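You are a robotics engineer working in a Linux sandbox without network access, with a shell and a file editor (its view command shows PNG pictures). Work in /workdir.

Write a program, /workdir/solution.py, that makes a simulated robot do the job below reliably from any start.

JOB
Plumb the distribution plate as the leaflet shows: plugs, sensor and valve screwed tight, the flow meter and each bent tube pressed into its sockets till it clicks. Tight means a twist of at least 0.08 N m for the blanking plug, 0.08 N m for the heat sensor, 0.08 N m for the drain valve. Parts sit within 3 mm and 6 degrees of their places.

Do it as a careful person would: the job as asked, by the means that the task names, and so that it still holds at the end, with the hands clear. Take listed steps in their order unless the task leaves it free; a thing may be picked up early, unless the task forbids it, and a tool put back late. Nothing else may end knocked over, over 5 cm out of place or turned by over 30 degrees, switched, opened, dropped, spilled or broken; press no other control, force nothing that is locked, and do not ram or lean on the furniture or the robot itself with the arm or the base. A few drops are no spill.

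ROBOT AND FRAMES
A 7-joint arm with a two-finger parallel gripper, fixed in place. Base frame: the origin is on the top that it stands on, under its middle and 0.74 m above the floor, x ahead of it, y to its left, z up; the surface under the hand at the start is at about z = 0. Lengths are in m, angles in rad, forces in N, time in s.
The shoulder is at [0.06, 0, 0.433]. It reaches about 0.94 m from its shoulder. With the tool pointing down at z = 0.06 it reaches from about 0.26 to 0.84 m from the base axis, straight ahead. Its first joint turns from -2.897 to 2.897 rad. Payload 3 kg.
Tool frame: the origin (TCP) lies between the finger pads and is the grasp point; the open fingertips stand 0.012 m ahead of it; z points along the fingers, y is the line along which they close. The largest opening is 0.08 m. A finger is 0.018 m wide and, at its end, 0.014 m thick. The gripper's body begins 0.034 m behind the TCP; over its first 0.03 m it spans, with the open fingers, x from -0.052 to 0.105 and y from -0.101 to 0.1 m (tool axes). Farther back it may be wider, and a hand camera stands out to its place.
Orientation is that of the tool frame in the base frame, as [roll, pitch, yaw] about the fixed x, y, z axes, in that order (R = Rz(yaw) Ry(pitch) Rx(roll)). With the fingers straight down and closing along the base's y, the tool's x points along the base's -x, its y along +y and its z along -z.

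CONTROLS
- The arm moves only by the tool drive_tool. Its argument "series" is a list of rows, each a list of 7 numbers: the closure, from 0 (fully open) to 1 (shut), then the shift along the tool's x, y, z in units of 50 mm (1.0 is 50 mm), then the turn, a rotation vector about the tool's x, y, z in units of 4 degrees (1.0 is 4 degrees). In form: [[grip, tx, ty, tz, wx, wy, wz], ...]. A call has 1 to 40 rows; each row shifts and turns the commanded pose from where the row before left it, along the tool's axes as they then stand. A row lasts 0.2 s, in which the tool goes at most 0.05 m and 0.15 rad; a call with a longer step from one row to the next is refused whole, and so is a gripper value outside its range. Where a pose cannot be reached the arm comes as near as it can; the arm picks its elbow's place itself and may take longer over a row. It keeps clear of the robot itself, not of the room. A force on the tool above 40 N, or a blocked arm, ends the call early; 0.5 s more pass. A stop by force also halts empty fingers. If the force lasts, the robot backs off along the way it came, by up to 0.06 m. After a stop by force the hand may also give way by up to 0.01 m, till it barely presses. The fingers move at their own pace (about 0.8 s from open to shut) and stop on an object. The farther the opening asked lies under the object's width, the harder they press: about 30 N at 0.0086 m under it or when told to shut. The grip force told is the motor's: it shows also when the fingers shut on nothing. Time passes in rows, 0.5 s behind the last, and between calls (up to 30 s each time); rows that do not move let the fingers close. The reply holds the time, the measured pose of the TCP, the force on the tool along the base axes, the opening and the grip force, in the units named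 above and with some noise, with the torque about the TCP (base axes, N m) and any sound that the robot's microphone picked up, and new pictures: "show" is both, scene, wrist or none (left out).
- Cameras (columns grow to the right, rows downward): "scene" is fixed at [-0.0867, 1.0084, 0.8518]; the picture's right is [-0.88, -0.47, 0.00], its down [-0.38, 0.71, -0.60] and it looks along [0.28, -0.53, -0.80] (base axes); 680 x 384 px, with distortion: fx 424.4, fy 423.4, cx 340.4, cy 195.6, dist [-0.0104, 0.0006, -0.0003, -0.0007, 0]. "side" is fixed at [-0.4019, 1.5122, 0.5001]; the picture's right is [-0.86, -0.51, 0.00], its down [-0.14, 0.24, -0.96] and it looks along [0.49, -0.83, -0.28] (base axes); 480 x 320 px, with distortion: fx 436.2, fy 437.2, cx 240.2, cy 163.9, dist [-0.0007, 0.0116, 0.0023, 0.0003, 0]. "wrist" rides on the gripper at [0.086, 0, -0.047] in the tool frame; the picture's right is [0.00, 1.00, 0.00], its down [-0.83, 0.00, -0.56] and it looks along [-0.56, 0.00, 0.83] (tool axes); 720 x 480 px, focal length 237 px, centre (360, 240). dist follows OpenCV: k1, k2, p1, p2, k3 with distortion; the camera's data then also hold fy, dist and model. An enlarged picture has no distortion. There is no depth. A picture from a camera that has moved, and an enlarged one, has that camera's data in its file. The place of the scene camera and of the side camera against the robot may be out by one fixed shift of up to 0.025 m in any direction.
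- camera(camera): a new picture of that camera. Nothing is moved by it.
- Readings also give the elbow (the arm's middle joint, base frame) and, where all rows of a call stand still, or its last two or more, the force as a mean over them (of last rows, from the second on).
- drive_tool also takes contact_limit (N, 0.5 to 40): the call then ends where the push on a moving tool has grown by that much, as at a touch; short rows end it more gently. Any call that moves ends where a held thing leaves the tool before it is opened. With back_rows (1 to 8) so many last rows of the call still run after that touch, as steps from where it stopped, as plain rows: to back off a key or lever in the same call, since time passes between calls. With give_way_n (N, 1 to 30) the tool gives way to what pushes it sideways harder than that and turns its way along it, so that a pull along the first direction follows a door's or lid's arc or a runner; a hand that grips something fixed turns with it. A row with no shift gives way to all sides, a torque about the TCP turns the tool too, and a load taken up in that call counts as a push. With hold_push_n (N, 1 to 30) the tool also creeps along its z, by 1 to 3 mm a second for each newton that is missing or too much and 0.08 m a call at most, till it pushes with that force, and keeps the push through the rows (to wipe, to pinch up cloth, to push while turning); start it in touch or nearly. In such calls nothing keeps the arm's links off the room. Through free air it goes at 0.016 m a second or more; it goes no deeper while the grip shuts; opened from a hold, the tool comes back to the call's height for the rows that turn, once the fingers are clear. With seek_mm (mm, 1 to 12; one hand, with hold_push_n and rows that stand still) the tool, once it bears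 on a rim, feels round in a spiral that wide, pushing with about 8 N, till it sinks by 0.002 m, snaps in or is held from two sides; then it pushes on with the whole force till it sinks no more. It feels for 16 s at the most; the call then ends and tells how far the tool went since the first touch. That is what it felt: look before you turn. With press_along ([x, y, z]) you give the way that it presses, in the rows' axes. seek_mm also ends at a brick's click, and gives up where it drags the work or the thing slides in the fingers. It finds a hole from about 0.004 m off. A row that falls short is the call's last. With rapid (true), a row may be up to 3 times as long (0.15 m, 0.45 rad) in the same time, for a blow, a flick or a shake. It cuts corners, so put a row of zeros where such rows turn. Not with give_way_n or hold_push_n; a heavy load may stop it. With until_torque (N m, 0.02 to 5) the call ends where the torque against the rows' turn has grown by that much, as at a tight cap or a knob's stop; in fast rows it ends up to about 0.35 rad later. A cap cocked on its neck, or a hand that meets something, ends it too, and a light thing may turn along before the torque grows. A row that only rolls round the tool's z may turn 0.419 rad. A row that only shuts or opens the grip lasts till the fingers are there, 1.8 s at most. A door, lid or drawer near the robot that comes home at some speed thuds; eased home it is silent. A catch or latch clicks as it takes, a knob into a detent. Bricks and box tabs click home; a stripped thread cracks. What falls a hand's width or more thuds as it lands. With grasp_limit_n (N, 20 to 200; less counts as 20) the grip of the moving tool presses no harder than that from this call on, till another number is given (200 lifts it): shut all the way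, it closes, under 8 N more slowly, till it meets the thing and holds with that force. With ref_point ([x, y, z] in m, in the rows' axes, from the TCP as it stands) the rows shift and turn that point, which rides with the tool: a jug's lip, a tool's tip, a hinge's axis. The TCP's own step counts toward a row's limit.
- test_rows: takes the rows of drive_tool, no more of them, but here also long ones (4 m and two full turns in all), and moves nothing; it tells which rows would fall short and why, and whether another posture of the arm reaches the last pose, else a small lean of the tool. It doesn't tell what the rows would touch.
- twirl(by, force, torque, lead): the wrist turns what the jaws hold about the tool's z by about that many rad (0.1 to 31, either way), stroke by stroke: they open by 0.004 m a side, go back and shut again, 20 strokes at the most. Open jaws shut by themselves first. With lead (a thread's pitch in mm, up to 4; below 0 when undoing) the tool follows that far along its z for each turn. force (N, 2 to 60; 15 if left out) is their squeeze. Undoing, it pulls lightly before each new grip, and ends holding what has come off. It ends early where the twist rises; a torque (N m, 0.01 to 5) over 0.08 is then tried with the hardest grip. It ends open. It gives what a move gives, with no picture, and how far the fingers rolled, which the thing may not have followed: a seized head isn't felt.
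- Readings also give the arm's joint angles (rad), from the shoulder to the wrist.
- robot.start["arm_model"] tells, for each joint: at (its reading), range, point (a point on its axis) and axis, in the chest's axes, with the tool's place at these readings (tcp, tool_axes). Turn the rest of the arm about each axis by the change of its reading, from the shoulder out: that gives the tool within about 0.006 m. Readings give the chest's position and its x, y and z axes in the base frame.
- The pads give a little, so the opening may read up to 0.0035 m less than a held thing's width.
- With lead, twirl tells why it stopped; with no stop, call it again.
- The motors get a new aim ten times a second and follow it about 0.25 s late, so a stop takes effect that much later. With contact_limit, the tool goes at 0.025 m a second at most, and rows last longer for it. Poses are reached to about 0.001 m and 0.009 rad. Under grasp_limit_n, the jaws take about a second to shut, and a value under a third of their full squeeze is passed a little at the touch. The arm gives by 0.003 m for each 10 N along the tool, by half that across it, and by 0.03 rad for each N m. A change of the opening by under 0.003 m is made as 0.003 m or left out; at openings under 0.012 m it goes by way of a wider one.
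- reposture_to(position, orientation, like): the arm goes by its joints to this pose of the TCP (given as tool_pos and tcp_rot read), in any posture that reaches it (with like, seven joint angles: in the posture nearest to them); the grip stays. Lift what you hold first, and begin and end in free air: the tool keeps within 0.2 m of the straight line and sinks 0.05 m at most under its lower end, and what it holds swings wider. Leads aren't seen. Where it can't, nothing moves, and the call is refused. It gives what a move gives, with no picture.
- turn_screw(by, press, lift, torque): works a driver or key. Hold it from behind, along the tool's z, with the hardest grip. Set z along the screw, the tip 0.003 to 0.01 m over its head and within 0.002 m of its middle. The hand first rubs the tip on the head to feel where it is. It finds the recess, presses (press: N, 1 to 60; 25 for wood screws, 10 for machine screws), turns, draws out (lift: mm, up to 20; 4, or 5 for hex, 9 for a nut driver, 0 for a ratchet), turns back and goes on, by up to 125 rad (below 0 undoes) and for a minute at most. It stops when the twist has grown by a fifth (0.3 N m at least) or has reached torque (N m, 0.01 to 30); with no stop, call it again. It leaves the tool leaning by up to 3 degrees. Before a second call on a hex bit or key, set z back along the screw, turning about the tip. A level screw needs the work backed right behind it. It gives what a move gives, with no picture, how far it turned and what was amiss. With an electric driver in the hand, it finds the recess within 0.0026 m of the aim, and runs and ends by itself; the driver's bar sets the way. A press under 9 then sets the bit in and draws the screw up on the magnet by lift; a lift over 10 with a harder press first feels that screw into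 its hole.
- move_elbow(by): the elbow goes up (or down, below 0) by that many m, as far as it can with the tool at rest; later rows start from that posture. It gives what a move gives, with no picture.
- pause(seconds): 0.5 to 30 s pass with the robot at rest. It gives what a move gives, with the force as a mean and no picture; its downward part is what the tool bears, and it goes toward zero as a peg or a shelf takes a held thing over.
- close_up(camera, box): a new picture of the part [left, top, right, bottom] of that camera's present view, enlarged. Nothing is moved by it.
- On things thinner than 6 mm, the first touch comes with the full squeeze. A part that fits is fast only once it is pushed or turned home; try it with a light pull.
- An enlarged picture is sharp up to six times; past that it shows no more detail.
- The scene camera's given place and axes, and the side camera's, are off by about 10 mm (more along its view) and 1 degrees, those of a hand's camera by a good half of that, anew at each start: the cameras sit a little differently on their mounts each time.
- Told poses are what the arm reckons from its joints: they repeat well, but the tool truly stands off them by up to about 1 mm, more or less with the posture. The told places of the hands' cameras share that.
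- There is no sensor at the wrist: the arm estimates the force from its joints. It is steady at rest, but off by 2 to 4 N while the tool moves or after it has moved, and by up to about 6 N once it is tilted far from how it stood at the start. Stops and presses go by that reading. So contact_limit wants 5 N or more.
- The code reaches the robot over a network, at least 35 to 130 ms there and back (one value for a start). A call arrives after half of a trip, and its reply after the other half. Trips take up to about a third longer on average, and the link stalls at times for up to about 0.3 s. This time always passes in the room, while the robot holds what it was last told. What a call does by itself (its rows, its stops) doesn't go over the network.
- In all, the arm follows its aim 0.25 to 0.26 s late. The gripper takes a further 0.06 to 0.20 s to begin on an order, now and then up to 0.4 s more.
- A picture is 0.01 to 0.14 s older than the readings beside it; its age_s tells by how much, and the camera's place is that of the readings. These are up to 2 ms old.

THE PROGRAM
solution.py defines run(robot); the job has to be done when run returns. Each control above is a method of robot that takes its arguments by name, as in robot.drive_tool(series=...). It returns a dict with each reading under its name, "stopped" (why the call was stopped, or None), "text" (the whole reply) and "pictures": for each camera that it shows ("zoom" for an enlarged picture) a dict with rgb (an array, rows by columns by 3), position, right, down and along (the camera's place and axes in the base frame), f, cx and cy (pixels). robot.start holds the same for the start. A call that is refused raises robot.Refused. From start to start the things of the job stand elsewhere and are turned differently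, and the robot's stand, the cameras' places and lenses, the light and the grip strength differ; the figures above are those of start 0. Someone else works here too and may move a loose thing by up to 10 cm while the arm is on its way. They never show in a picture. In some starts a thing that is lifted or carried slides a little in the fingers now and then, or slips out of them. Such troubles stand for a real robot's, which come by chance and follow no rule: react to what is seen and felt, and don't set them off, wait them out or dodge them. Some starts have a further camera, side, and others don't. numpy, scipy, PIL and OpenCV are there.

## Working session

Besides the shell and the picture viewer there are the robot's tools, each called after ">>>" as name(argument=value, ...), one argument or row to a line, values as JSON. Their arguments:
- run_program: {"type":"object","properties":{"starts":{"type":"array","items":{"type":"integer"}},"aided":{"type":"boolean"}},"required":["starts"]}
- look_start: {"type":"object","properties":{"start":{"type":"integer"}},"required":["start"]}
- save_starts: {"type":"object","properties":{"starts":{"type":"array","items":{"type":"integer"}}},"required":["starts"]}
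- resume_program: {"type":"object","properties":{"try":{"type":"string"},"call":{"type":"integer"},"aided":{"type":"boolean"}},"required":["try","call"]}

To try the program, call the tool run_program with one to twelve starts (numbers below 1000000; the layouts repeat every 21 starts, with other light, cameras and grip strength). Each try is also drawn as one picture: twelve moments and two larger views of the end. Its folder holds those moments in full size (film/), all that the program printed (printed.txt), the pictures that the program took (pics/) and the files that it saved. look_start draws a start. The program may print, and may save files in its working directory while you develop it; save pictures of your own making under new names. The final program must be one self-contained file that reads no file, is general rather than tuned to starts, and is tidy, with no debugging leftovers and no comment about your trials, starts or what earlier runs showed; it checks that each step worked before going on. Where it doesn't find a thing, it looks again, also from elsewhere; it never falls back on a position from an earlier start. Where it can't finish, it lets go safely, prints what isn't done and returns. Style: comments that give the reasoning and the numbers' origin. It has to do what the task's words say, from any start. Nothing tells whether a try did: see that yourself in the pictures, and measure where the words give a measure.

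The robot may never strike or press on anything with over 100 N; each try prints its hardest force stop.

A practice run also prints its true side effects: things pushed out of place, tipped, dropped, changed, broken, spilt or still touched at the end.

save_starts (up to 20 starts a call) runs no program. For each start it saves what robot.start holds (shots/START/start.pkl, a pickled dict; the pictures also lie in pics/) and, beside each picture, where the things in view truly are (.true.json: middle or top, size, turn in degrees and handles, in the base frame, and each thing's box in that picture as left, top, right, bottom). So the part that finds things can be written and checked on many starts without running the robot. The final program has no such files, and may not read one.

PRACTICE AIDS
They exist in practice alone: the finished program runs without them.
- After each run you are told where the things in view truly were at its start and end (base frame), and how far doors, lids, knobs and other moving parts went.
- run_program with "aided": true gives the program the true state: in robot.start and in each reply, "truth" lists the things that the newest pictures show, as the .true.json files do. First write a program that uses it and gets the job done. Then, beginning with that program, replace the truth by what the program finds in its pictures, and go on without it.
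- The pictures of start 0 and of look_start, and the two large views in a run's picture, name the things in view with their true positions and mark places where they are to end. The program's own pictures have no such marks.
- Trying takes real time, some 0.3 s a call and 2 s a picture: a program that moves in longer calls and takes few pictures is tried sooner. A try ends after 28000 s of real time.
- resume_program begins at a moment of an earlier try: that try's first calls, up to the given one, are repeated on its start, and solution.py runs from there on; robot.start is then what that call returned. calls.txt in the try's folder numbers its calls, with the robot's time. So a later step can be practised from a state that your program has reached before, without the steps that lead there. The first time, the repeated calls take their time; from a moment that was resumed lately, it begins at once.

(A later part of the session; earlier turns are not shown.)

```bash
cd /workdir; cat src/10_base.py src/15_plan.py src/20_arm.py src/30_view.py
```

```text
from collections import namedtuple
from functools import cached_property

import cv2
import numpy as np
from scipy.linalg import block_diag
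from scipy.ndimage import maximum_filter
from scipy.optimize import least_squares
from scipy.spatial import ConvexHull
from scipy.spatial.transform import Rotation

# ------------------------------------------------------------------------------------------------
# Frames. A pose is a 4 x 4 matrix; lengths are in m, angles in rad.
# ------------------------------------------------------------------------------------------------

X, Y, Z = np.eye(3)
DEG = np.pi / 180


def frame(R=np.eye(3), p=(0, 0, 0)):
    T = np.eye(4)
    T[:3, :3], T[:3, 3] = R, p
    return T


def inv(T):
    return frame(T[:3, :3].T, -T[:3, :3].T @ T[:3, 3])


def put(T, points):
    return np.asarray(points) @ T[:3, :3].T + T[:3, 3]


def carry(poses, points):
    """The points under each of many poses."""
    return np.asarray(points) @ poses[:, :3, :3].transpose(0, 2, 1) + poses[:, None, :3, 3]


def rot(vector):
    return cv2.Rodrigues(np.asarray(vector, float))[0]


def rotvec(R):
    return Rotation.from_matrix(R).as_rotvec()


def nudge(step):
    """The pose made of a shift and a rotation vector."""
    return frame(rot(step[3:6]), step[:3])


def shifted(T, by):
    return frame(T[:3, :3], T[:3, 3] + by)


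def unit(v):
    return v / np.maximum(np.linalg.norm(v, axis=-1, keepdims=True), 1e-12)


def length(v):
    return np.sqrt(np.einsum('...i,...i', v, v))


def wrap(angle):
    return (angle + np.pi) % (2 * np.pi) - np.pi


def swing(a, b):
    """The smallest rotation that takes direction a to direction b."""
    axis = np.cross(a, b)
    return rot(unit(axis) * np.arctan2(length(axis), a @ b))


def lean(T, axis=2):
    """How far one of the pose's axes is from pointing straight up."""
    return np.arccos(np.clip(T[2, axis], -1, 1))


def apart(A, B):
    """Distance and angle between two poses."""
    return length(A[:3, 3] - B[:3, 3]), length(rotvec(A[:3, :3].T @ B[:3, :3]))


def hand_down(heading):
    """Fingers straight down, with the hand's camera looking toward the heading."""
    return rot(Z * heading) @ np.diag([-1.0, 1.0, -1.0])


def batches(rows, size):
    return [rows[i:i + size] for i in range(0, len(rows), size)]


def spread_out(points, order, gap, most):
    """The first of the points in the given order that are at least gap apart."""
    chosen = []
    while len(order) and len(chosen) < most:
        chosen.append(order[0])
        order = order[length(points[order] - points[order[0]]) > gap]
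    return np.array(chosen, int)


class Trouble(Exception):
    """A step did not go as planned; the caller looks again and tries anew."""


# ------------------------------------------------------------------------------------------------
# The plate. Its frame lies on the table under its middle: x runs along the columns and y along the
# rows of the leaflet's view from above. Sizes were triangulated from pictures of the hand's camera.
# ------------------------------------------------------------------------------------------------

PITCH = 0.05
PLATE_TOP, PORT_TOP, SOCKET_TOP = 0.026, 0.033, 0.041
SOCKET_RADIUS, PORT_RADIUS = 0.011, 0.0103
CHANNEL_HALF_WIDTH = 0.0085
PORTS = [(0, 0), (2, 0), (3, 0), (5, 0), (5, 3)]
NODES = [(c, r) for c in range(6) for r in range(4) if (c, r) not in [(1, 2), (2, 1), (4, 1)]]
CHANNELS = [((0, 3), (0, 2)), ((1, 3), (2, 3)), ((3, 3), (2, 2)), ((4, 3), (5, 3)), ((5, 3), (5, 2)),
            ((3, 2), (4, 2)), ((0, 1), (0, 0)), ((1, 1), (3, 1)), ((1, 0), (3, 0)), ((4, 0), (5, 0)),
            ((5, 0), (5, 1))]


def node(column_row, z=0.0):
    return np.array([(column_row[0] - 2.5) * PITCH, (column_row[1] - 1.5) * PITCH, z])


# ------------------------------------------------------------------------------------------------
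# The arm
# ------------------------------------------------------------------------------------------------

SHOULDER = np.array([0.06, 0.0])
OPEN = 0.08                         # the gripper's largest opening
SPIN_LOW, SPIN_HIGH = -2.07, 3.64   # heading of the hand against the arm's own, from the last joint's range
AT_EASE = 0.15                      # a joint's room to its stop that is enough for any small move
# Postures for a hand straight ahead: the usual one, and one with the wrist turned to the far side of the hand,
# which lets the hand come nearer to the body.
USUAL, WRIST_OUT = np.array([[0, 0.3, 0, 2.3, 0, 0.7, 0], [0.3, 0.4, 0, 2.7, 2.3, 0, -2]])


def polar(T):
    """A hand pose as radius, bearing and height about the shoulder, tilt vector and spin."""
    x, y = T[:2, 3] - SHOULDER
    bearing = np.arctan2(y, x)
    R = rot(-Z * bearing) @ T[:3, :3]
    tilt = swing(-Z, R[:, 2])
    back = -(tilt.T @ R)[:, 0]
    middle = (SPIN_LOW + SPIN_HIGH) / 2
    spin = middle + wrap(np.arctan2(back[1], back[0]) - middle)
    return np.array([np.hypot(x, y), bearing, T[2, 3], *rotvec(tilt)[:2], spin])


def from_polar(c):
    R = rot(Z * c[1]) @ rot([c[3], c[4], 0]) @ hand_down(c[5])
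    return frame(R, [*(SHOULDER + c[0] * np.array([np.cos(c[1]), np.sin(c[1])])), c[2]])


class Kinematics:
    """The arm's joints after robot.start['arm_model'], for many poses at once."""

    def __init__(self, start):
        model, chest = start['arm_model'], np.array(start['chest position'])
        self.at, self.axes = np.array(model['at']), unit(np.array(model['axis']))
        self.points = np.array(model['point']) + chest
        self.low, self.high = np.array(model['range']).T
        self.tool = frame(np.array(model['tool_axes']).T, np.array(model['tcp']) + chest)

    def forward(self, q):
        """Tool poses, Jacobians, and the middles of balls that fill the arm from the elbow to the flange."""
        R, p = np.tile(np.eye(3), (len(q), 1, 1)), np.zeros((len(q), 3))
        axes, points = [], []
        for i in range(7):
            axes.append(R @ self.axes[i])
            points.append(R @ self.points[i] + p)
            R = R @ Rotation.from_rotvec(np.outer(q[:, i] - self.at[i], self.axes[i])).as_matrix()
            p = points[-1] - R @ self.points[i]
        T = np.tile(np.eye(4), (len(q), 1, 1))
        T[:, :3, :3], T[:, :3, 3] = R @ self.tool[:3, :3], R @ self.tool[:3, 3] + p
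        J = np.stack([np.c_[np.cross(a, T[:, :3, 3] - b), a] for a, b in zip(axes, points)], 2)
        elbow, wrist, flange = points[3], points[4], points[6]
        return T, J, np.stack([elbow, wrist - 0.2 * axes[4], wrist - 0.12 * axes[4] + 0.045 * axes[5], wrist,
                               wrist + 0.065 * axes[5], flange - 0.05 * axes[6], flange - 0.14 * axes[6]], 1)

    def seeds(self, poses, ahead):
        """Rough postures for the poses, made from one for a hand straight ahead."""
        c = np.array([polar(T) for T in poses])
        q = ahead + np.outer(c[:, 1], np.eye(7)[0])
        middle = (self.low[6] + self.high[6]) / 2
        q[:, 6] = middle + wrap(q[:, 6] - c[:, 5] - middle)
        return q

    def solve(self, poses, like):
        """Postures for the poses, near the given ones, and their room to the joints' stops (-1 where there is none)."""
        poses, q = np.asarray(poses), np.zeros((len(poses), 7)) + like
        # Joints 3 and 5 are dear, so that the elbow leaves the arm's plane only where it has to.
        ease = np.array([1, 1, 0.15, 1, 0.5, 1, 1])
        left, busy = np.zeros(len(q)), np.arange(len(q))
        for k in range(30):
            now = q[busy]
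            T, J, _ = self.forward(now)
            turn = Rotation.from_matrix(poses[busy, :3, :3] @ T[:, :3, :3].transpose(0, 2, 1)).as_rotvec()
            error = np.c_[poses[busy, :3, 3] - T[:, :3, 3], turn][..., None]
            # The arm's spare freedom takes the joints away from their stops.
            wish = (k < 24) * ((np.clip(now, self.low + AT_EASE, self.high - AT_EASE) - now) * ease)[..., None]
            WJt = (J * ease).transpose(0, 2, 1)
            step = (wish + WJt @ np.linalg.solve(J @ WJt + 1e-4 * np.eye(6), error - J @ wish))[..., 0]
            most = abs(step).max(1, keepdims=True)
            q[busy] = np.clip(now + step * 0.4 / np.maximum(most, 0.4), self.low, self.high)
            left[busy] = length(error[..., 0])
            busy = busy[most[:, 0] > 0.0005]
            if not len(busy):
                break
        room = np.minimum(q - self.low, self.high - q)
        # With joint 5 below 0 the forearm's strut meets the upper arm up to 0.2 rad before the elbow's stop.
        room[:, 3] += 0.2 * np.minimum(np.sin(q[:, 4]), 0)
        return q, np.where(left < 0.002, room.min(1), -1)


class Arm:
    """Turns poses into the robot's rows. Each move starts from the measured pose, so errors do not add up."""

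    def __init__(self, robot):
        self.robot = robot
        self.joints = Kinematics(robot.start)
        self.opening, self.sounds = OPEN, []
        self.note(robot.start)

    def note(self, reply):
        self.reply = reply
        self.pose = frame(Rotation.from_euler('xyz', reply['tcp_rot']).as_matrix(), reply['tool_pos'])
        self.force, self.width = np.array(reply['ft_force']), reply['grip_width']
        self.posture = np.array(reply['joint angles'])
        self.sounds += [line for line in reply['text'].splitlines() if line.startswith('heard')]
        return reply

    def rows(self, poses, step=0.045, turn=0.14):
        rows, A = [], self.pose
        for B in poses:
            shift, spin = B[:3, 3] - A[:3, 3], rotvec(A[:3, :3].T @ B[:3, :3])
            n = int(np.ceil(max(length(shift) / step, length(spin) / turn)))
            for k in range(n):
                R = A[:3, :3] @ rot(spin * k / n)
                rows.append([1 - self.opening / OPEN, *(R.T @ shift / n / 0.05), *(spin / n / (4 * DEG))])
            A = B
        return np.array(rows).tolist()

    def follow(self, poses, step=0.045, rest=1, **options):
        """Goes straight from pose to pose. Tells whether the whole way was gone."""
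        rows = self.rows(poses, step) + [[1 - self.opening / OPEN] + [0.0] * 6] * rest
        return not any(self.note(self.robot.drive_tool(series=some, **options))['stopped'] for some in batches(rows, 40))

    def reaches(self, poses):
        try:
            rows = self.rows(poses, 0.12, 0.5)
            return not rows or 'fall short' not in self.robot.test_rows(series=rows)['text']
        except self.robot.Refused:
            return False

    def reposture(self, T, posture):
        """Goes to T by the joints. Tells whether the robot found a way."""
        angles = Rotation.from_matrix(T[:3, :3]).as_euler('xyz')
        try:
            self.note(self.robot.reposture_to(position=T[:3, 3].tolist(), orientation=angles.tolist(),
                                              like=posture.tolist()))
        except self.robot.Refused:
            return False
        if self.reply['stopped']:
            raise Trouble(f"the arm was stopped: {self.reply['stopped']}")
        return True

    def grip(self, opening):
        self.opening = float(np.clip(opening, 0, OPEN))
        self.follow([])

# ------------------------------------------------------------------------------------------------
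# Pictures, and the plate as a calibration target
# ------------------------------------------------------------------------------------------------

# The hand's camera in the tool frame, as the robot's description gives it.
CAMERA = frame(rot(-Y * 0.5962) @ rot(Z * np.pi / 2), [0.086, 0, -0.0475])
FOCAL, CENTRE, PICTURE = 236.6, np.array([360, 240]), np.array([720, 480])
TONE = np.float32([1.5, 0.004, 0.01])


class Seat:
    """How the hand's camera truly sits, and how the arm's error makes pictures drift with their height."""

    def __init__(self, error=np.zeros(8)):
        self.camera, self.drift = CAMERA @ nudge(error), np.r_[error[6:8], 0]

    def place(self, hand):
        pose = hand @ self.camera
        return shifted(pose, self.drift * (pose[2, 3] - 0.12))      # the camera works about 0.12 m up


class View:
    """A picture with the pose of its camera and, for the hand's camera, the hand's pose and opening."""

    def __init__(self, picture, pose, hand=None, opening=OPEN):
        self.rgb, self.f = picture['rgb'], picture['f']
        self.size = np.array(self.rgb.shape[1::-1])
        self.centre = np.array([picture['cx'], picture['cy']]) - 0.5
        self.pose, self.hand, self.opening = pose, hand, opening

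    @property
    def eye(self):
        return self.pose[:3, 3]

    # What is derived from the picture is kept in bytes, since dozens of views are held at a time.

    @cached_property
    def smooth(self):
        return cv2.GaussianBlur(self.rgb, (0, 0), 1.0)

    @cached_property
    def faint(self):
        """The edge energy that barely counts. Blank table fills much of any picture, so its lower quartile is grain."""
        return np.float32(12 * np.percentile(gradients(self.smooth)[1][::4, ::4], 25) + 4)

    @cached_property
    def edges(self):
        """The edge field about a level of 128, and that level as a third channel, which is 0 outside the picture."""
        return cv2.convertScaleAbs(cv2.merge([edge_field(self.smooth, self.faint), np.zeros(self.size[::-1], np.float32)]),
                                   alpha=127, beta=128)

    @cached_property
    def soft_edges(self):
        """The edges blurred by 1.2 mm on the table."""
        return cv2.GaussianBlur(self.edges, (0, 0), 0.0012 * self.f / self.eye[2])

    @cached_property
    def tones(self):
        """Hue in degrees, saturation and value, in steps of TONE, after the table is made a grey of value 1."""
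        few = self.smooth[::6, ::6].reshape(-1, 3).astype(np.float32)
        pale = few[np.ptp(few, axis=1) <= np.maximum(0.22 * few.max(1), np.percentile(np.ptp(few, axis=1), 10))]
        grey = np.median(pale[pale.sum(1) >= np.median(pale.sum(1))], 0)
        return cv2.convertScaleAbs(cv2.cvtColor(self.smooth / (grey + np.float32(1)), cv2.COLOR_RGB2HSV) / TONE)

    def reduced(self, by):
        """The same view with fewer pixels."""
        size = 12 * max(1, round(self.size[0] / max(by, 1) / 12)) * self.size // self.size[0]
        by = self.size[0] / size[0]
        cx, cy = (self.centre + 0.5) / by
        picture = {'rgb': cv2.resize(self.rgb, size.tolist(), interpolation=cv2.INTER_AREA), 'f': self.f / by}
        return View({**picture, 'cx': cx, 'cy': cy}, self.pose, self.hand, self.opening)

    def grained(self, point, grain):
        """The same view with pixels no finer than grain at the point, since edge scores depend on their size."""
        return self.reduced(grain * self.f / length(point - self.eye))

    def pixels(self, points):
        q = (points - self.eye) @ self.pose[:3, :3]
        return q[..., :2] / np.maximum(q[..., 2:], 1e-3) * self.f + self.centre

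    def box_round(self, points, margin):
        """The part of the picture, of the same shape, that holds the points; pictures are sharp up to six times."""
        uv = np.clip(self.pixels(np.asarray(points)), 0, self.size)
        half = self.size / 2 * np.clip(((np.ptp(uv, axis=0) + 2 * margin) / self.size).max(), 1 / 6, 1)
        middle = np.clip((uv.min(0) + uv.max(0)) / 2, half, self.size - half)
        return np.round(np.r_[middle - half, middle + half]).astype(int).tolist()

    def shows(self, uv, margin=0):
        return ((uv >= margin) & (uv <= self.size - 1 - margin)).all(-1)

    def overhead(self, image, T, xs, ys, z=0.0):
        """The image as it falls on the plane z of frame T, sampled at the evenly spaced xs, ys."""
        grid = np.array([[xs[1] - xs[0], 0, xs[0]], [0, ys[1] - ys[0], ys[0]], [0, 0, z], [0, 0, 1]])
        lens = np.array([[self.f, 0, self.centre[0]], [0, self.f, self.centre[1]], [0, 0, 1]])
        return cv2.warpPerspective(image, lens @ (inv(self.pose) @ T @ grid)[:3], (len(xs), len(ys)),
                                   flags=cv2.INTER_LINEAR | cv2.WARP_INVERSE_MAP)


def sample(image, uv, how=cv2.INTER_LINEAR):
    """Samples at an (n, m, 2) array of pixels; 0 outside the image."""
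    return cv2.remap(image, uv.astype(np.float32), None, how)


def sample_edges(edges, uv):
    """The edge field at the pixels, and 1 for those within the picture."""
    values = sample(edges, uv) * np.float32(1 / 128)
    return values[..., :2] - values[..., 2:], values[..., 2]


def gradients(image):
    """The colour gradient as a vector at twice its angle, and its energy."""
    gx, gy = cv2.Scharr(image, cv2.CV_32F, 1, 0, scale=1 / 32), cv2.Scharr(image, cv2.CV_32F, 0, 1, scale=1 / 32)
    xx, yy, xy = (cv2.transform(product, np.ones((1, 3))) for product in (gx * gx, gy * gy, gx * gy))
    return cv2.merge([xx - yy, 2 * xy]), xx + yy


def edge_field(image, faint):
    """Edges as vectors at twice their angle: as long as 1 for any clear edge, and 0 on average in clutter."""
    vectors, energy = gradients(image)
    return vectors / (energy + faint)[..., None]


def channel_stencil(res, yaw):
    """The blue channels of a plate turned by yaw, drawn at res m a pixel."""
    fine, R = res / 4, rot(Z * yaw)
    half = np.ceil(abs(R[:2, :2]) @ [0.15, 0.1] / res).astype(int)
    image = np.zeros(8 * half[::-1] + 4, np.uint8)
    at = {n: tuple(np.round((R @ node(n))[:2] / fine + 4 * half + 1.5).astype(int).tolist()) for n in NODES}
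    for a, b in CHANNELS:
        cv2.line(image, at[a], at[b], 255, int(2 * CHANNEL_HALF_WIDTH / fine))
    for n in NODES:
        cv2.circle(image, at[n], int(SOCKET_RADIUS / fine), 0, -1)
    return cv2.resize(image, None, fx=0.25, fy=0.25, interpolation=cv2.INTER_AREA).astype(np.float32), half


def match_plate(view, around, reach, yaws, res):
    """Correlates the picture with the channels' pattern near a pose. Gives the score and the pose."""
    rgb = view.rgb.astype(np.float32)
    blue = (rgb[..., 2] - rgb[..., 0]) / (rgb.sum(-1) + 60)
    blue = np.clip(blue - cv2.GaussianBlur(blue, (0, 0), view.f * 0.04), -0.05, 0.1)
    axis = np.arange(-reach - 0.19, reach + 0.19, res)
    top = view.overhead(blue, around, axis, axis, PLATE_TOP)
    top += 0.004 * (np.indices(top.shape).sum(0) % 2)      # a faint chequer keeps blank areas from scoring
    best = -1.0, around
    for yaw in yaws:
        stencil, half = channel_stencil(res, yaw)
        _, score, _, at = cv2.minMaxLoc(cv2.matchTemplate(top, stencil, cv2.TM_CCOEFF_NORMED))
        if score > best[0]:
            best = score, around @ frame(rot(Z * yaw), [*axis[at + half], 0])
    return best


def search_plate(view):
    """The plate anywhere within the arm's reach."""
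    _, rough = match_plate(view, frame(p=[*SHOULDER, 0]), 0.75, np.arange(0, 360, 5) * DEG, 0.005)
    return match_plate(view, rough, 0.02, np.arange(-4, 5) * DEG, 0.002)


def channel_borders():
    """Points on the long sides of the blue channels, with their outward normals."""
    points, normals = [], []
    for a, b in CHANNELS:
        a, b = node(a, PLATE_TOP), node(b, PLATE_TOP)
        along = unit(b - a)
        for s in np.arange(0.002, length(b - a), 0.003):
            for normal in np.cross(Z, along), np.cross(along, Z):
                points.append(a + s * along + CHANNEL_HALF_WIDTH * normal)
                normals.append(normal)
    return np.array(points), np.array(normals)


def measure_channels(view, plate, reach):
    """Finds the channels' borders within reach pixels: model points, pixels and pixel normals."""
    points, normals = channel_borders()
    sight = put(inv(plate), view.eye) - points
    nodes = np.array([node(n)[:2] for n in NODES])
    keep = np.ones(len(points), bool)
    for height in np.linspace(0, SOCKET_TOP - PLATE_TOP, 5):        # not behind a socket
        passing = (points + sight * height / sight[:, 2:])[:, None, :2]
        keep &= length(passing - nodes).min(1) > SOCKET_RADIUS + 0.0025
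    uv = view.pixels(put(plate, points))
    keep &= view.shows(uv, reach + 4)
    points, normals, uv = points[keep], normals[keep], uv[keep]
    if len(points) == 0:
        return points, uv, uv
    along = unit(view.pixels(put(plate, points + 1e-3 * np.cross(normals, Z))) - uv)
    across = along[:, ::-1] * [1, -1]
    across *= np.sign(((view.pixels(put(plate, points + 1e-3 * normals)) - uv) * across).sum(1))[:, None]
    image = view.rgb[..., 2] - np.float32(0.4) * view.rgb[..., 0]
    s = np.arange(-reach - 1, reach + 1.1, 0.5)
    line = uv[:, None] + across[:, None] * s[:, None]
    profile = np.mean([sample(image, line + k * along[:, None]) for k in (-1.5, -0.5, 0.5, 1.5)], 0)
    offset, height = peaks(profile[:, :-2] - profile[:, 2:], s[1:-1])
    good = height > 4
    return points[good], (uv + across * offset[:, None])[good], across[good]


def peaks(curves, s):
    """Place (by a parabola through the top) and height of each row's maximum; 0 high at a row's end."""
    i = curves[:, 1:-1].argmax(1) + 1
    a, b, c = (curves[np.arange(len(i)), i + k] for k in (-1, 0, 1))
    offset = 0.5 * (a - c) / np.minimum(a - 2 * b + c, -1e-6)
    return s[i] + np.clip(offset, -1, 1) * (s[1] - s[0]), np.where((b >= a) & (b >= c), b, 0)


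def misfit(view, plate, marks):
    points, uv, across = marks
    return ((view.pixels(put(plate, points)) - uv) * across).sum(1)


def track_plate(view, plate, reaches, sigma):
    """Fits the plate's pose in one picture; sigma holds its six coordinates near the given pose."""
    step, marks = np.zeros(6), None
    for reach in reaches:
        marks = measure_channels(view, plate @ nudge(step), reach)
        if len(marks[0]) < 20:
            return plate, None
        fit = least_squares(lambda s: np.r_[misfit(view, plate @ nudge(s), marks), s / sigma], step,
                            loss='cauchy', f_scale=reach / 5, x_scale=1e-3)
        step = fit.x
    good = abs(fit.fun[:-6]) < 0.8
    return plate @ nudge(step), [m[good] for m in marks] if good.mean() > 0.5 else None


def adjust(seen, plate, start):
    """The camera's seat and the plate's pose that explain the marks of all pictures best."""
    # The seat is off by some mm and half a degree; the plate is level on the table at z = 0.
    sigma = np.array([0.005, 0.005, 0.01, 0.009, 0.009, 0.009, 0.005, 0.005, 1, 1, 0.0004, 0.001, 0.001, 1])

    def residuals(x):
        parts, seat = [x / sigma], Seat(x)
        for view, marks in seen:
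            view.pose = seat.place(view.hand)
            # A picture's marks share the arm's error of about 0.4 pixels, so they count as six readings.
            parts.append(misfit(view, plate @ nudge(x[8:]), marks) / 0.4 * np.sqrt(6 / max(len(marks[0]), 100)))
        return np.concatenate(parts)

    return least_squares(residuals, start, x_scale=1e-3).x


def calibrate(views, plate):
    """Solves for the camera's true seat on the hand and the plate's pose together."""
    loose, tight = np.array([0.02] * 3 + [0.03] * 3), np.array([0.001] * 3 + [0.003] * 3)
    seen = []
    for view in views:
        score, guess = match_plate(view, plate, 0.03, np.arange(-3, 4) * DEG, 0.002)
        _, marks = track_plate(view, guess, (5, 3, 2), loose)
        if score > 0.35 and marks is not None and len(marks[0]) > 100:
            seen.append((view, marks))
    if len(seen) < 3:
        raise Trouble('the plate shows in too few pictures')
    x = adjust(seen, plate, np.zeros(14))
    seen = []
    for view in views:                  # with the first estimate, glimpses of the plate count too
        view.pose = Seat(x).place(view.hand)
        _, marks = track_plate(view, plate @ nudge(x[8:]), (6, 3, 2), tight)
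        if marks is not None and len(marks[0]) > 30:
            seen.append((view, marks))
    x = adjust(seen, plate, x)
    seat, plate = Seat(x), plate @ nudge(x[8:])
    for view in views:
        view.pose = seat.place(view.hand)
    if len(seen) < 5 or np.median([np.median(abs(misfit(view, plate, marks))) for view, marks in seen]) > 0.8:
        raise Trouble('the pictures of the plate disagree')
    return seat, plate


def calibrate_fixed(views, plate):
    """The fixed camera's true pose, from the picture that shows most of the plate; None if none shows enough."""
    most, pose = 100, None
    for view in views:
        _, guess = match_plate(view, plate, 0.08, np.arange(-4, 5) * DEG, 0.002)
        seen, marks = track_plate(view, guess, (5, 3, 2), np.array([0.02] * 3 + [0.03] * 3))
        if marks is not None and len(marks[0]) > most:
            most, pose = len(marks[0]), plate @ inv(seen) @ view.pose
    return pose
```

```bash
cd /workdir; cat src/35_shape.py src/38_track.py src/40_parts.py src/45_world.py
```

```text
# ------------------------------------------------------------------------------------------------
# Shapes: boxes and rods that tell distances and hide things, and the lines that show in a picture
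# ------------------------------------------------------------------------------------------------


def box(low, high, T=np.eye(4)):
    low, high = np.array(low, float), np.array(high, float)
    return T @ frame(p=(low + high) / 2), abs(high - low) / 2, False


def rod(a, b, radius):
    a, b = np.array(a, float), np.array(b, float)
    along = unit(b - a)
    return frame(swing(Z, along if along[2] >= 0 else -along), (a + b) / 2), [radius, radius, length(b - a) / 2], True


def spaced(a, b, gap):
    """The middles of equal steps from a to b, none longer than gap."""
    a, b = np.asarray(a, float), np.asarray(b, float)
    n = max(1, int(np.ceil(np.linalg.norm(b - a) / gap)))
    return a + np.multiply.outer((np.arange(n) + 0.5) / n, b - a)


class Shape:
    """A union of boxes and rods."""

    def __init__(self, pieces):
        self.frames, self.half, self.round = (np.array(column) for column in zip(*pieces))
        back = np.array([inv(T) for T in self.frames])
        self.turn, self.offset = back[:, :3, :3].reshape(-1, 3).T, back[:, :3, 3]
        reach = np.einsum('kij,kj->ki', abs(self.frames[:, :3, :3]), self.half)
        self.low, self.high = (self.frames[:, :3, 3] - reach).min(0), (self.frames[:, :3, 3] + reach).max(0)

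    def local(self, points):
        return (points @ self.turn).reshape(len(points), -1, 3) + self.offset

    def distance(self, points):
        """Signed distance of each point from the surface."""
        q = abs(self.local(points))
        q[:, self.round, 0] = np.hypot(q[:, self.round, 0], q[:, self.round, 1])
        q -= self.half
        q[:, self.round, 1] = -1
        return (length(np.maximum(q, 0)) + np.minimum(q.max(2), 0)).min(1)

    def hides(self, points, eye, slack=0.0004):
        """Whether the line from each point to the eye (or to its own) runs through the shape, deeper than slack."""
        origin = self.local(points)
        way = self.local(eye.reshape(-1, 3)) - origin + 1e-12
        half = self.half - slack
        ends = (np.array([-half, half])[:, None] - origin) / way
        enter, leave = ends.min(0).max(2), ends.max(0).min(2)
        a, b = (way[..., :2] ** 2).sum(2), (way * origin)[..., :2].sum(2)
        root = np.sqrt(np.maximum(b * b - a * ((origin[..., :2] ** 2).sum(2) - half[:, 0] ** 2), 0))
        enter = np.where(self.round, np.maximum(enter, (-b - root) / a), enter)
        leave = np.where(self.round, np.minimum(leave, (-b + root) / a), leave)
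        return (np.maximum(enter, 0) < np.minimum(leave, 1)).any(1)

    def skin(self, gap):
        """Points all over the surface, at most gap apart."""
        points = []
        for T, half, is_round in zip(self.frames, self.half, self.round):
            grid = np.stack(np.meshgrid(*[np.linspace(-1, 1, int(2 * h / gap) + 2) for h in half]), -1).reshape(-1, 3)
            grid = grid[abs(grid).max(1) == 1]
            if is_round:
                grid[:, :2] = unit(grid[:, :2]) * abs(grid[:, :2]).max(1, keepdims=True)
            points.append(put(T, grid * half))
        points = np.concatenate(points)
        return points[self.distance(points) > -0.0005]


# A line of an outline is a row of point, tangent and radius. With a radius it stands for one side
# of a round bar, which the eye sees at a place that depends on where it is.
LINE_GAP = 0.002


def lines(points, tangents, radius=0.0):
    tangents = np.broadcast_to(tangents, points.shape)
    return np.concatenate([np.c_[points, tangents, np.full(len(points), r)] for r in sorted({radius, -radius})])


def straight(a, b, radius=0.0):
    return lines(spaced(a, b, LINE_GAP), unit(np.subtract(b, a)), radius)


def circle(centre, radius):
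    angle = spaced(0, 2 * np.pi, LINE_GAP / radius)
    out = np.c_[np.cos(angle), np.sin(angle), 0 * angle]
    return lines(centre + radius * out, np.cross(Z, out))


def box_edges(low, high, radius=0.0):
    corners = np.stack(np.meshgrid(*zip(np.add(low, radius), np.subtract(high, radius))), -1).reshape(-1, 3)
    return np.concatenate([straight(a, b, radius) for a in corners for b in corners
                           if (a != b).sum() == 1 and (b >= a).all()])


class Model:
    """A shape with its outline."""

    def __init__(self, pieces, outline=(np.zeros((0, 7)),)):
        self.shape, self.outline = Shape(pieces), np.concatenate(outline)

    def contour(self, eye):
        """The outline's points and tangents that show from the eye, and how long each looks."""
        points, tangents, radius = self.outline[:, :3], self.outline[:, 3:6], self.outline[:, 6:]
        side = np.cross(tangents, eye - points)
        sine = np.clip(radius / (length(side)[:, None] + 1e-9), -1, 1)
        points = points + radius * (unit(side) * np.sqrt(1 - sine ** 2) + np.cross(unit(side), tangents) * sine)
        seen = ~self.shape.hides(points, eye)
        return points[seen], tangents[seen], (length(side) / length(eye - points))[seen]


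def balanced(weight, normals):
    """Weights that let many parallel lines count for less, since any long edge matches them all."""
    return weight / np.sqrt(np.exp(((normals @ normals.T) ** 2 - 1) / 0.15) @ weight + 3)


def turned(profile, at=np.zeros(3)):
    """Pieces and outline of a lathe part, from rows of radius, lower and upper height."""
    pieces, outline = [], []
    for radius, low, high in profile:
        low, high = at + Z * low, at + Z * high
        pieces.append(rod(low, high, radius))
        outline += [straight(low, high, radius), circle(low, radius), circle(high, radius)]
    return pieces, outline


def bent(corners, radius, bend):
    """Pieces and outline of a tube along right-angled corners, which are rounded with the bend's radius."""
    path = [corners[0]]
    for before, corner, after in zip(corners, corners[1:], corners[2:]):
        u, v = unit(corner - before), unit(after - corner)
        path += [corner + bend * (v - u + u * np.sin(a) - v * np.cos(a)) for a in np.linspace(0, np.pi / 2, 6)]
    path.append(corners[-1])
    spans = list(zip(path, path[1:]))
    return ([rod(a, b, radius) for a, b in spans],
            [straight(a, b, radius) for a, b in spans] + [circle(path[0], radius), circle(path[-1], radius)])


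def fingers(opening):
    """The two fingers in the tool frame: the tip as described, the slanting root as it shows in pictures."""
    pieces = []
    for side in 1, -1:
        T = frame(rot(Z * np.pi * (side < 0)), Y * side * opening / 2)
        pieces += [box([-0.009, 0, -0.007], [0.009, 0.014, 0.012], T),
                   box([-0.0105, -0.006, -0.021], [0.0105, 0.006, 0], T @ frame(rot(X * 0.5), [0, 0.011, -0.005])),
                   box([-0.0105, 0.012, -0.034], [0.0105, 0.027, -0.021], T)]
    return pieces


# The hand's body, the box on its back, the camera with its bracket, and the wrist.
PALM = [box([-0.02, -0.102, -0.11], [0.02, 0.102, -0.034]), box([-0.032, -0.08, -0.11], [0.032, 0.08, -0.06]),
        box([-0.053, -0.016, -0.09], [-0.02, 0.016, -0.043]),
        box([-0.014, -0.014, -0.027], [0.014, 0.014, -0.001], CAMERA),
        box([0.02, -0.014, -0.1], [0.1, 0.014, -0.065]), rod([0, 0, -0.11], [0, 0, -0.16], 0.046),
        rod([0, 0, -0.16], [0, 0, -0.3], 0.058)]

# ------------------------------------------------------------------------------------------------
# Fitting a model's outline to the edges in pictures
# ------------------------------------------------------------------------------------------------


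def doubled(normals):
    x, y = normals[..., 0], normals[..., 1]
    return np.stack([x * x - y * y, 2 * x * y], -1) / (x * x + y * y + 1e-12)[..., None]


def edge_curves(model, T, view, hidden, offsets):
    """Samples the edge strength across the model's outline, at offsets in m.

    Gives the curves, their weights, and how a step of the pose and a shift of the picture move each.
    """
    points, tangents, weight = model.contour(put(inv(T), view.eye))
    uv = view.pixels(put(T, points))
    seen = view.shows(uv, 6) & (put(inv(view.pose) @ T, points)[:, 2] > 0.02)
    seen[seen] = ~hidden(put(T, points[seen]), view)
    points, tangents, weight, uv = points[seen], tangents[seen], weight[seen], uv[seen]
    if len(points) == 0:
        return np.zeros((0, len(offsets))), weight, np.zeros((0, 8))
    across = unit(np.cross(tangents, put(inv(T), view.eye) - points))
    along = view.pixels(put(T, points + 0.0005 * tangents)) - uv
    normal = unit(along[:, ::-1] * [1, -1])
    scale = ((view.pixels(put(T, points + 0.001 * across)) - uv) * normal).sum(1) / 0.001
    line = uv[:, None] + (normal * scale[:, None])[:, None] * offsets[:, None]
    field = np.mean([sample_edges(view.edges, line + k * along[:, None])[0] for k in (-1.2, -0.4, 0.4, 1.2)], 0)
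    slopes = np.c_[across, np.cross(points, across), across @ T[:3, :3].T @ view.pose[:3, :2]]
    return (field * doubled(normal)[:, None]).sum(2), weight, slopes


def fit_outline(model, T, views, hidden, sigma, reach=0.002, wobble=0.0005, pivot=np.eye(4)):
    """Moves the pose till the outline lies on edges, starting with those within about reach.

    sigma tells how well the pose's six coordinates are known, in the frame pivot of the model. The
    arm's error lets each picture but the last one shift by about wobble. Gives the pose and, for each
    view, the edge strength summed along the outline and the most that this sum could be.
    """
    start, shifts = T, np.zeros((len(views), 2))
    back = pivot[:3, :3].T
    in_pivot = np.block([[back, back @ np.cross(pivot[:3, 3], np.eye(3))], [0 * back, back]])
    stiffness = block_diag(in_pivot.T / np.square(sigma) @ in_pivot,
                           np.diag(np.repeat([wobble] * (len(views) - 1) + [1e-6], 2) ** -2))
    for width in np.geomspace(reach, 0.00035, 5):
        offsets = np.linspace(-1, 1, 61) * (3 * width + 2 * wobble)
        parts = [edge_curves(model, T, view, hidden, offsets) for view in views]
        curves, weight, slopes = (np.concatenate(column) for column in zip(*parts))
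        owner = np.repeat(np.arange(len(views)), [len(part[1]) for part in parts])
        J = np.zeros((len(owner), 3 + len(views), 2))
        J[:, :3], J[np.arange(len(owner)), 3 + owner] = slopes[:, :6].reshape(-1, 3, 2), slopes[:, 6:]
        J = J.reshape(len(owner), len(stiffness))
        change = inv(start) @ T
        moved = np.r_[change[:3, 3], rotvec(change[:3, :3]), 0 * shifts.ravel()]
        step = np.r_[np.zeros(6), shifts.ravel()]
        for _ in range(12):
            near = np.maximum(curves, 0) ** 2 * np.exp(-0.5 * ((offsets - (J @ step)[:, None]) / width) ** 2)
            mass = near.sum(1) * (offsets[1] - offsets[0])
            target = near @ offsets / (near.sum(1) + 1e-9)
            # Neighbouring lines share their errors, so ten of them count as one reading.
            w = weight * mass / (mass + 0.0003) / (10 * width ** 2)
            step = np.linalg.solve(J.T @ (J * w[:, None]) + stiffness, J.T @ (w * target) - stiffness @ moved)
        T, shifts = T @ nudge(step[:6]), step[6:].reshape(-1, 2)
    near = np.exp(-0.5 * ((offsets - (J @ step)[:, None]) / 0.0003) ** 2) + 1e-9
    strength = (curves * near).sum(1) / near.sum(1)
    weight = np.concatenate([balanced(part[1], part[2][:, :3]) for part in parts])
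    return T, np.bincount(owner, strength * weight, len(views)), np.bincount(owner, weight, len(views))

# ------------------------------------------------------------------------------------------------
# The parts. Each has its frame between its feet, z up. Sizes were fitted to close pictures.
# ------------------------------------------------------------------------------------------------

TUBE_RADIUS, BEND_RADIUS = 0.00675, 0.0169
STUB = (0.0063, 0, 0.0047)      # the thread of a screwed part
SEATED = 0.0284                 # height of a part's foot once it is home
ROLL_STEP = 7.5 * DEG           # between the holds round a tube
ROUGH = 1.0                     # the cost of a hold in which the part will shift as the fingers close


class Kind(Model):
    """A sort of part.

    Its colour shows at the points in marks. bars are points and directions along which it has two
    parallel edges, at the distance radius on either side. holds are frames, widths and costs for the
    fingers. turns are the poses that look the same; a part with one foot is round and screwed in.
    """

    def __init__(self, name, pieces, outline, colour, marks, radius, bars, holds, feet, turns):
        super().__init__(pieces, outline)
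        self.name, self.colour, self.marks, self.radius = name, colour, np.array(marks), radius
        self.bars, self.holds, self.feet, self.screwed = bars, holds, np.array(feet), len(feet) == 1
        self.turns = np.array([frame(rot(Z * 2 * np.pi * k / turns)) for k in range(turns)])
        self.middle = (self.shape.low + self.shape.high) / 2
        self.size = length(self.shape.high - self.middle)
        self.skin = self.shape.skin(0.005)

    @cached_property
    def rests(self):
        """The poses in which it stays on a table, from the most upright on.

        These are the faces of its hull from which its weight would not sink if it tipped by 5 degrees.
        """
        downs = ConvexHull(self.skin).equations[:, :3]
        if self.screwed:
            downs[:, :2] = np.outer(length(downs[:, :2]), [0, 1])
        poses = np.array([frame(swing(down + 1e-9 * Y, -Z)) for down in downs])
        poses[:, 2, 3] = -(poses[:, 2, :3] @ self.skin.T).min(1)
        about = self.skin - self.skin.mean(0)
        ups = [Z] + [rot(Z * k * np.pi / 4) @ rot(X * 5 * DEG) @ Z for k in range(8)]
        heights = np.array([-(up @ poses[:, :3, :3] @ about.T).min(1) for up in ups])
        stable = np.flatnonzero(heights[0] < heights.min(0) + 0.00012)
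        return poses[spread_out(downs, stable[np.argsort(downs[stable, 2])], 0.3, 8)]

    @cached_property
    def looks(self):
        """Directions all round; for each, 48 contour points with their tangents, and the contour's worth."""
        k = np.arange(160) + 0.5
        z, angle = 1 - k / 80, k * np.pi * (3 - np.sqrt(5))
        directions = np.c_[np.sqrt(1 - z * z) * np.cos(angle), np.sqrt(1 - z * z) * np.sin(angle), z]
        rows, worth = [], []
        for direction in directions:
            points, tangents, weight = self.contour(self.middle + 0.3 * direction)
            weight = balanced(weight, unit(np.cross(tangents, direction)))
            pick = np.searchsorted(np.cumsum(weight), (np.arange(48) + 0.5) / 48 * weight.sum())
            rows.append(np.r_[points[pick], tangents[pick]])
            worth.append(weight.sum())
        return directions, np.array(rows, np.float32), np.array(worth)


def hold(point, axis, across, width, cost=0.0):
    """A hold: the fingers close across, and the part may still roll about the axis."""
    return frame(np.c_[axis, across, np.cross(axis, across)], point), width, cost


def fitting(name, profile, bore, radius, colour, marks, waists):
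    pieces, outline = turned([STUB] + profile)
    outline += [circle(Z * profile[-1][2], bore)] if bore else []
    bars = [bar for wide, low, high in profile if wide > 0.008
            for bar in ((Z * (low + high) / 2, Z), (Z * (low + high) / 2, X), (Z * high, X))]
    holds = [hold(Z * z, Z, X, width) for z, width in waists]
    holds.append(hold(Z * 0.006, Z, X, 2 * profile[0][0], 0.5))     # for a part that stands on its head
    # In a narrow gap the fingers can only close along the gap, however the part lies.
    skin = Shape(pieces).skin(0.002)
    for slant in np.array([-90, -68, -45, -22, 22, 45, 68, 90]) * DEG:
        across, _, axis = rot(Y * slant).T
        low, high = (skin @ across).min(), (skin @ across).max()
        holds.append(hold(axis * (skin @ axis).mean() + across * (low + high) / 2, axis, across, high - low, ROUGH))
    return Kind(name, pieces, outline, colour, np.outer(marks, Z), radius, bars, holds, [np.zeros(3)], 24)


def feet_frame(a, b):
    """The frame, on the plate, of a part that stands in sockets a and b."""
    a, b = node(a, SEATED), node(b, SEATED)
    return frame(rot(Z * np.arctan2(*(b - a)[1::-1])), (a + b) / 2)


def tube(colour, height, *nodes):
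    corners = put(inv(feet_frame(nodes[0], nodes[-1])), [node(nodes[0], SEATED)] +
                  [node(n, SEATED + height) for n in nodes] + [node(nodes[-1], SEATED)])
    pieces, outline = bent(corners, TUBE_RADIUS, BEND_RADIUS)
    marks, bars, holds = [], [], []
    for a, b in zip(corners, corners[1:]):
        along, span = unit(b - a), length(b - a)
        marks += list(spaced(a + along * 0.012, b - along * 0.012, 0.015))
        bars += [(point, along) for point in spaced(a + along * 0.015, b - along * 0.015, 0.006)]
        if abs(along[2]) < 0.5:                     # the pads keep to the straight part
            side, spots = np.cross(along, Z), [(a + b) / 2 + along * s for s in np.arange(-9, 10) * 0.01
                                               if abs(s) <= span / 2 - BEND_RADIUS - 0.004]
        else:
            side, spots = X, [a * [1, 1, 0] + Z * z for z in height - BEND_RADIUS - np.array([0, 0.004, 0.012, 0.024])
                              if z > 0.015]
        holds += [hold(spot, along, rot(along * roll) @ side, 2 * TUBE_RADIUS)
                  for spot in spots for roll in np.arange(48) * ROLL_STEP]
    if colour == 'silver':          # its legs mirror whatever they stand on
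        marks = [mark for mark in marks if mark[2] > height - 0.001]
    return Kind(colour + ' tube', pieces, outline, colour, marks, TUBE_RADIUS, bars, holds, corners[[0, -1]],
                2 if len(nodes) == 2 else 1)


def flow_meter():
    low, high, rounding = np.array([-0.036, -0.014, 0.0195]), np.array([0.036, 0.014, 0.0414]), 0.0022
    pieces = [box(low + rounding * (1 - axis), high - rounding * (1 - axis)) for axis in (X, Y, Z)]
    outline = [box_edges(low, high, rounding), circle(Z * 0.0418, 0.0125)]
    for x in -PITCH / 2, PITCH / 2:
        peg = turned([(TUBE_RADIUS, 0, low[2])], X * x)
        pieces, outline = pieces + peg[0], outline + peg[1]
    marks = [[x, 0, 0.031] for x in (-0.028, -0.022, 0.022, 0.028)]
    bars = [(np.array([x, y, z]), X) for x in np.arange(-4, 5) * 0.006 for y, z in ((0, 0.04), (0, 0.021), (0.012, 0.0305))]
    bars += [(np.array([x, 0, 0.041]), Y) for x in (-0.024, 0.024)]         # between its dial and its ends
    middle, (long, wide, thick) = (low + high) / 2, high - low
    holds = [row for side in (1, -1) for row in
             [hold(middle + X * x + Z * z, X, Y * side, wide) for x in np.arange(-2, 3) * 0.012 for z in (0, 0.005)] +
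             [hold(middle, Y, X * side, long, 0.2), hold(middle, X, Z * side, thick, 0.2)]]
    return Kind('flow meter', pieces, outline, 'black', marks, 0.0125, bars, holds, np.outer([-0.5, 0.5], X * PITCH), 2)


PLUG = fitting('blanking plug', [(0.0091, 0.0047, 0.0157)], 0.003, 0.009,
               'steel', [0.008, 0.013], [(0.009, 0.018), (0.012, 0.018)])
SENSOR = fitting('heat sensor', [(0.0085, 0.0047, 0.015), (0.0059, 0.015, 0.028)], 0, 0.009,
                 'blue', [0.023, 0.026], [(0.009, 0.017), (0.012, 0.017), (0.022, 0.012)])
VALVE = fitting('drain valve', [(0.0098, 0.0047, 0.0133), (0.0065, 0.0133, 0.016), (0.0103, 0.016, 0.0304),
                                (0.0057, 0.0304, 0.0377)], 0.0042, 0.0103,
                'brass', [0.003, 0.009, 0.019, 0.027, 0.035], [(0.018, 0.0206), (0.023, 0.0206), (0.028, 0.0206)])
METER = flow_meter()
TUBES = [('blue', 0.0403, (4, 0), (4, 2)), ('white', 0.0403, (1, 1), (2, 2)), ('red', 0.0403, (0, 3), (1, 3)),
         ('green', 0.0623, (0, 1), (3, 2)), ('gold', 0.0623, (3, 1), (5, 2)),
         ('silver', 0.0843, (2, 3), (5, 1)), ('orange', 0.0843, (0, 2), (1, 2), (1, 0))]

# The leaflet's steps in their order: a sort of part and its place on the plate.
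STEPS = ([(kind, frame(p=node(port, SEATED))) for kind, port in
          [(PLUG, (0, 0)), (PLUG, (3, 0)), (PLUG, (5, 3)), (VALVE, (5, 0)), (SENSOR, (2, 0))]] +
         [(METER, feet_frame((3, 3), (4, 3)))] + [(tube(*row), feet_frame(row[2], row[-1])) for row in TUBES])
KINDS = list(dict.fromkeys(kind for kind, _ in STEPS))

# ------------------------------------------------------------------------------------------------
# What stands on the table
# ------------------------------------------------------------------------------------------------


class Thing:
    """A model at a pose."""

    def __init__(self, model, pose):
        self.model, self.pose = model, pose
        self.views = []             # the close pictures that the pose was last taken from
        self.troubles = 0           # how often handling it went wrong


def distance(things, points, most=0.02):
    """How far each point is from the things, up to most."""
    flat = points.reshape(-1, 3)
    gap = np.full(len(flat), float(most))
    for thing in things:
        shape = thing.model.shape
        local = put(inv(thing.pose), flat)
        near = np.flatnonzero(((local > shape.low - most) & (local < shape.high + most)).all(1))
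        for chunk in batches(near, 4000):
            gap[chunk] = np.minimum(gap[chunk], shape.distance(local[chunk]))
    return gap.reshape(points.shape[:-1])


def clearance(things, points, most=0.02):
    """How far each point is from the things and from the table, up to most."""
    return np.minimum(distance(things, points, most), points[..., 2])


def hides(things, points, eye):
    """Which points the things hide from the eye."""
    behind = np.zeros(len(points), bool)
    for thing in things if len(points) else ():
        back = inv(thing.pose)
        behind |= thing.model.shape.hides(put(back, points), put(back, eye))
    return behind


def screen(things):
    """A test for the points that the things or the hand hide from a view."""
    def hidden(points, view):
        on_hand = length(view.eye - view.hand[:3, 3]) < 0.12        # then the camera's own box is not in the way
        return hides([Thing(Model(fingers(view.opening) + PALM[:1 if on_hand else None]), view.hand), *things], points, view.eye)

    return hidden


def plate_model():
    pieces, outline = [box([-0.15, -0.1, 0], [0.15, 0.1, PLATE_TOP])], []
    for side in 1, -1:                  # the brackets that hold it down
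        pieces += [box([side * 0.15, y - 0.012, 0], [side * 0.166, y + 0.012, 0.003]) for y in (0.07, -0.07)]
    for n in NODES:                     # the rim, and the bore at the bottom of its chamfer
        radius, top, bore, depth = (PORT_RADIUS, PORT_TOP, 0.0057, 0.001) if n in PORTS else \
            (SOCKET_RADIUS, SOCKET_TOP, 0.0071, 0.0018)
        pieces.append(rod(node(n, PLATE_TOP), node(n, top - depth), radius))
        outline += [circle(node(n, top - 0.0004), radius), circle(node(n, top - depth), bore)]
    points, normals = channel_borders()
    return Model(pieces, outline + [lines(points, np.cross(Z, normals))])


def board(size, extra=()):
    low, high = np.array(size) * [-0.5, -0.5, 0], np.array(size) * [0.5, 0.5, 1]
    edges = box_edges(low, high)
    return Model([box(low, high), *extra], [edges[edges[:, 2] > 0]])


LEAFLET_FACE = frame(rot(X * 62 * DEG))


def leaflet_model():
    """A sheet that leans back from its foot on the x axis: its edges, panel lines and the view from above."""
    along = [(-0.21, 0.21, 0), (-0.2, 0.2, 0.007), (-0.2, 0.2, 0.094), (0.083, 0.185, 0.009), (0.083, 0.185, 0.078)]
    upward = [(x, 0, 0.15) for x in (-0.21, -0.067, 0.068, 0.21)] + [(x, 0.009, 0.078) for x in (0.083, 0.185)]
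    ends = [[[a, y, 0], [b, y, 0]] for a, b, y in along] + [[[x, a, 0], [x, b, 0]] for x, a, b in upward]
    return Model([box([-0.21, 0, -0.16], [0.21, 0.302, 0], LEAFLET_FACE)], [straight(*put(LEAFLET_FACE, pair)) for pair in ends])


PLATE, LEAFLET = plate_model(), leaflet_model()
# What the hand keeps off is 4 mm wider than the sheet, whose side edges show poorly, and has the stand's ledge.
LEAFLET_BODY = Model([box([-0.214, 0, -0.16], [0.214, 0.306, 0], LEAFLET_FACE), box([-0.214, -0.005, 0], [0.214, 0.01, 0.006])])
# The wooden racks lie square to the plate. One has a post that props up the orange tube.
BOARDS = [board([0.184, 0.22, 0.02]), board([0.19, 0.16, 0.02], [rod([0.075, 0.018, 0.02], [0.075, 0.018, 0.084], 0.005)]),
          board([0.2, 0.036, 0.01])]
# The bench ends at a wall, 0.41 m behind the plate's middle.
WALL = Model([box([-2, 0.41, 0], [2, 1, 2])])
# The slab that the robot is bolted to, its pedestal, the robot's foot and its mast, in the base frame.
STAND = Thing(Model([box([-0.25, -0.1305, 0.065], [0.1475, 0.2165, 0.102]), rod([-0.01, 0.045, 0], [-0.01, 0.045, 0.07], 0.125),
                     rod([0.04, 0, 0.1], [0.04, 0, 0.3], 0.095), rod([-0.2, 0.16, 0.1], [-0.2, 0.16, 1], 0.07)]), np.eye(4))
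```

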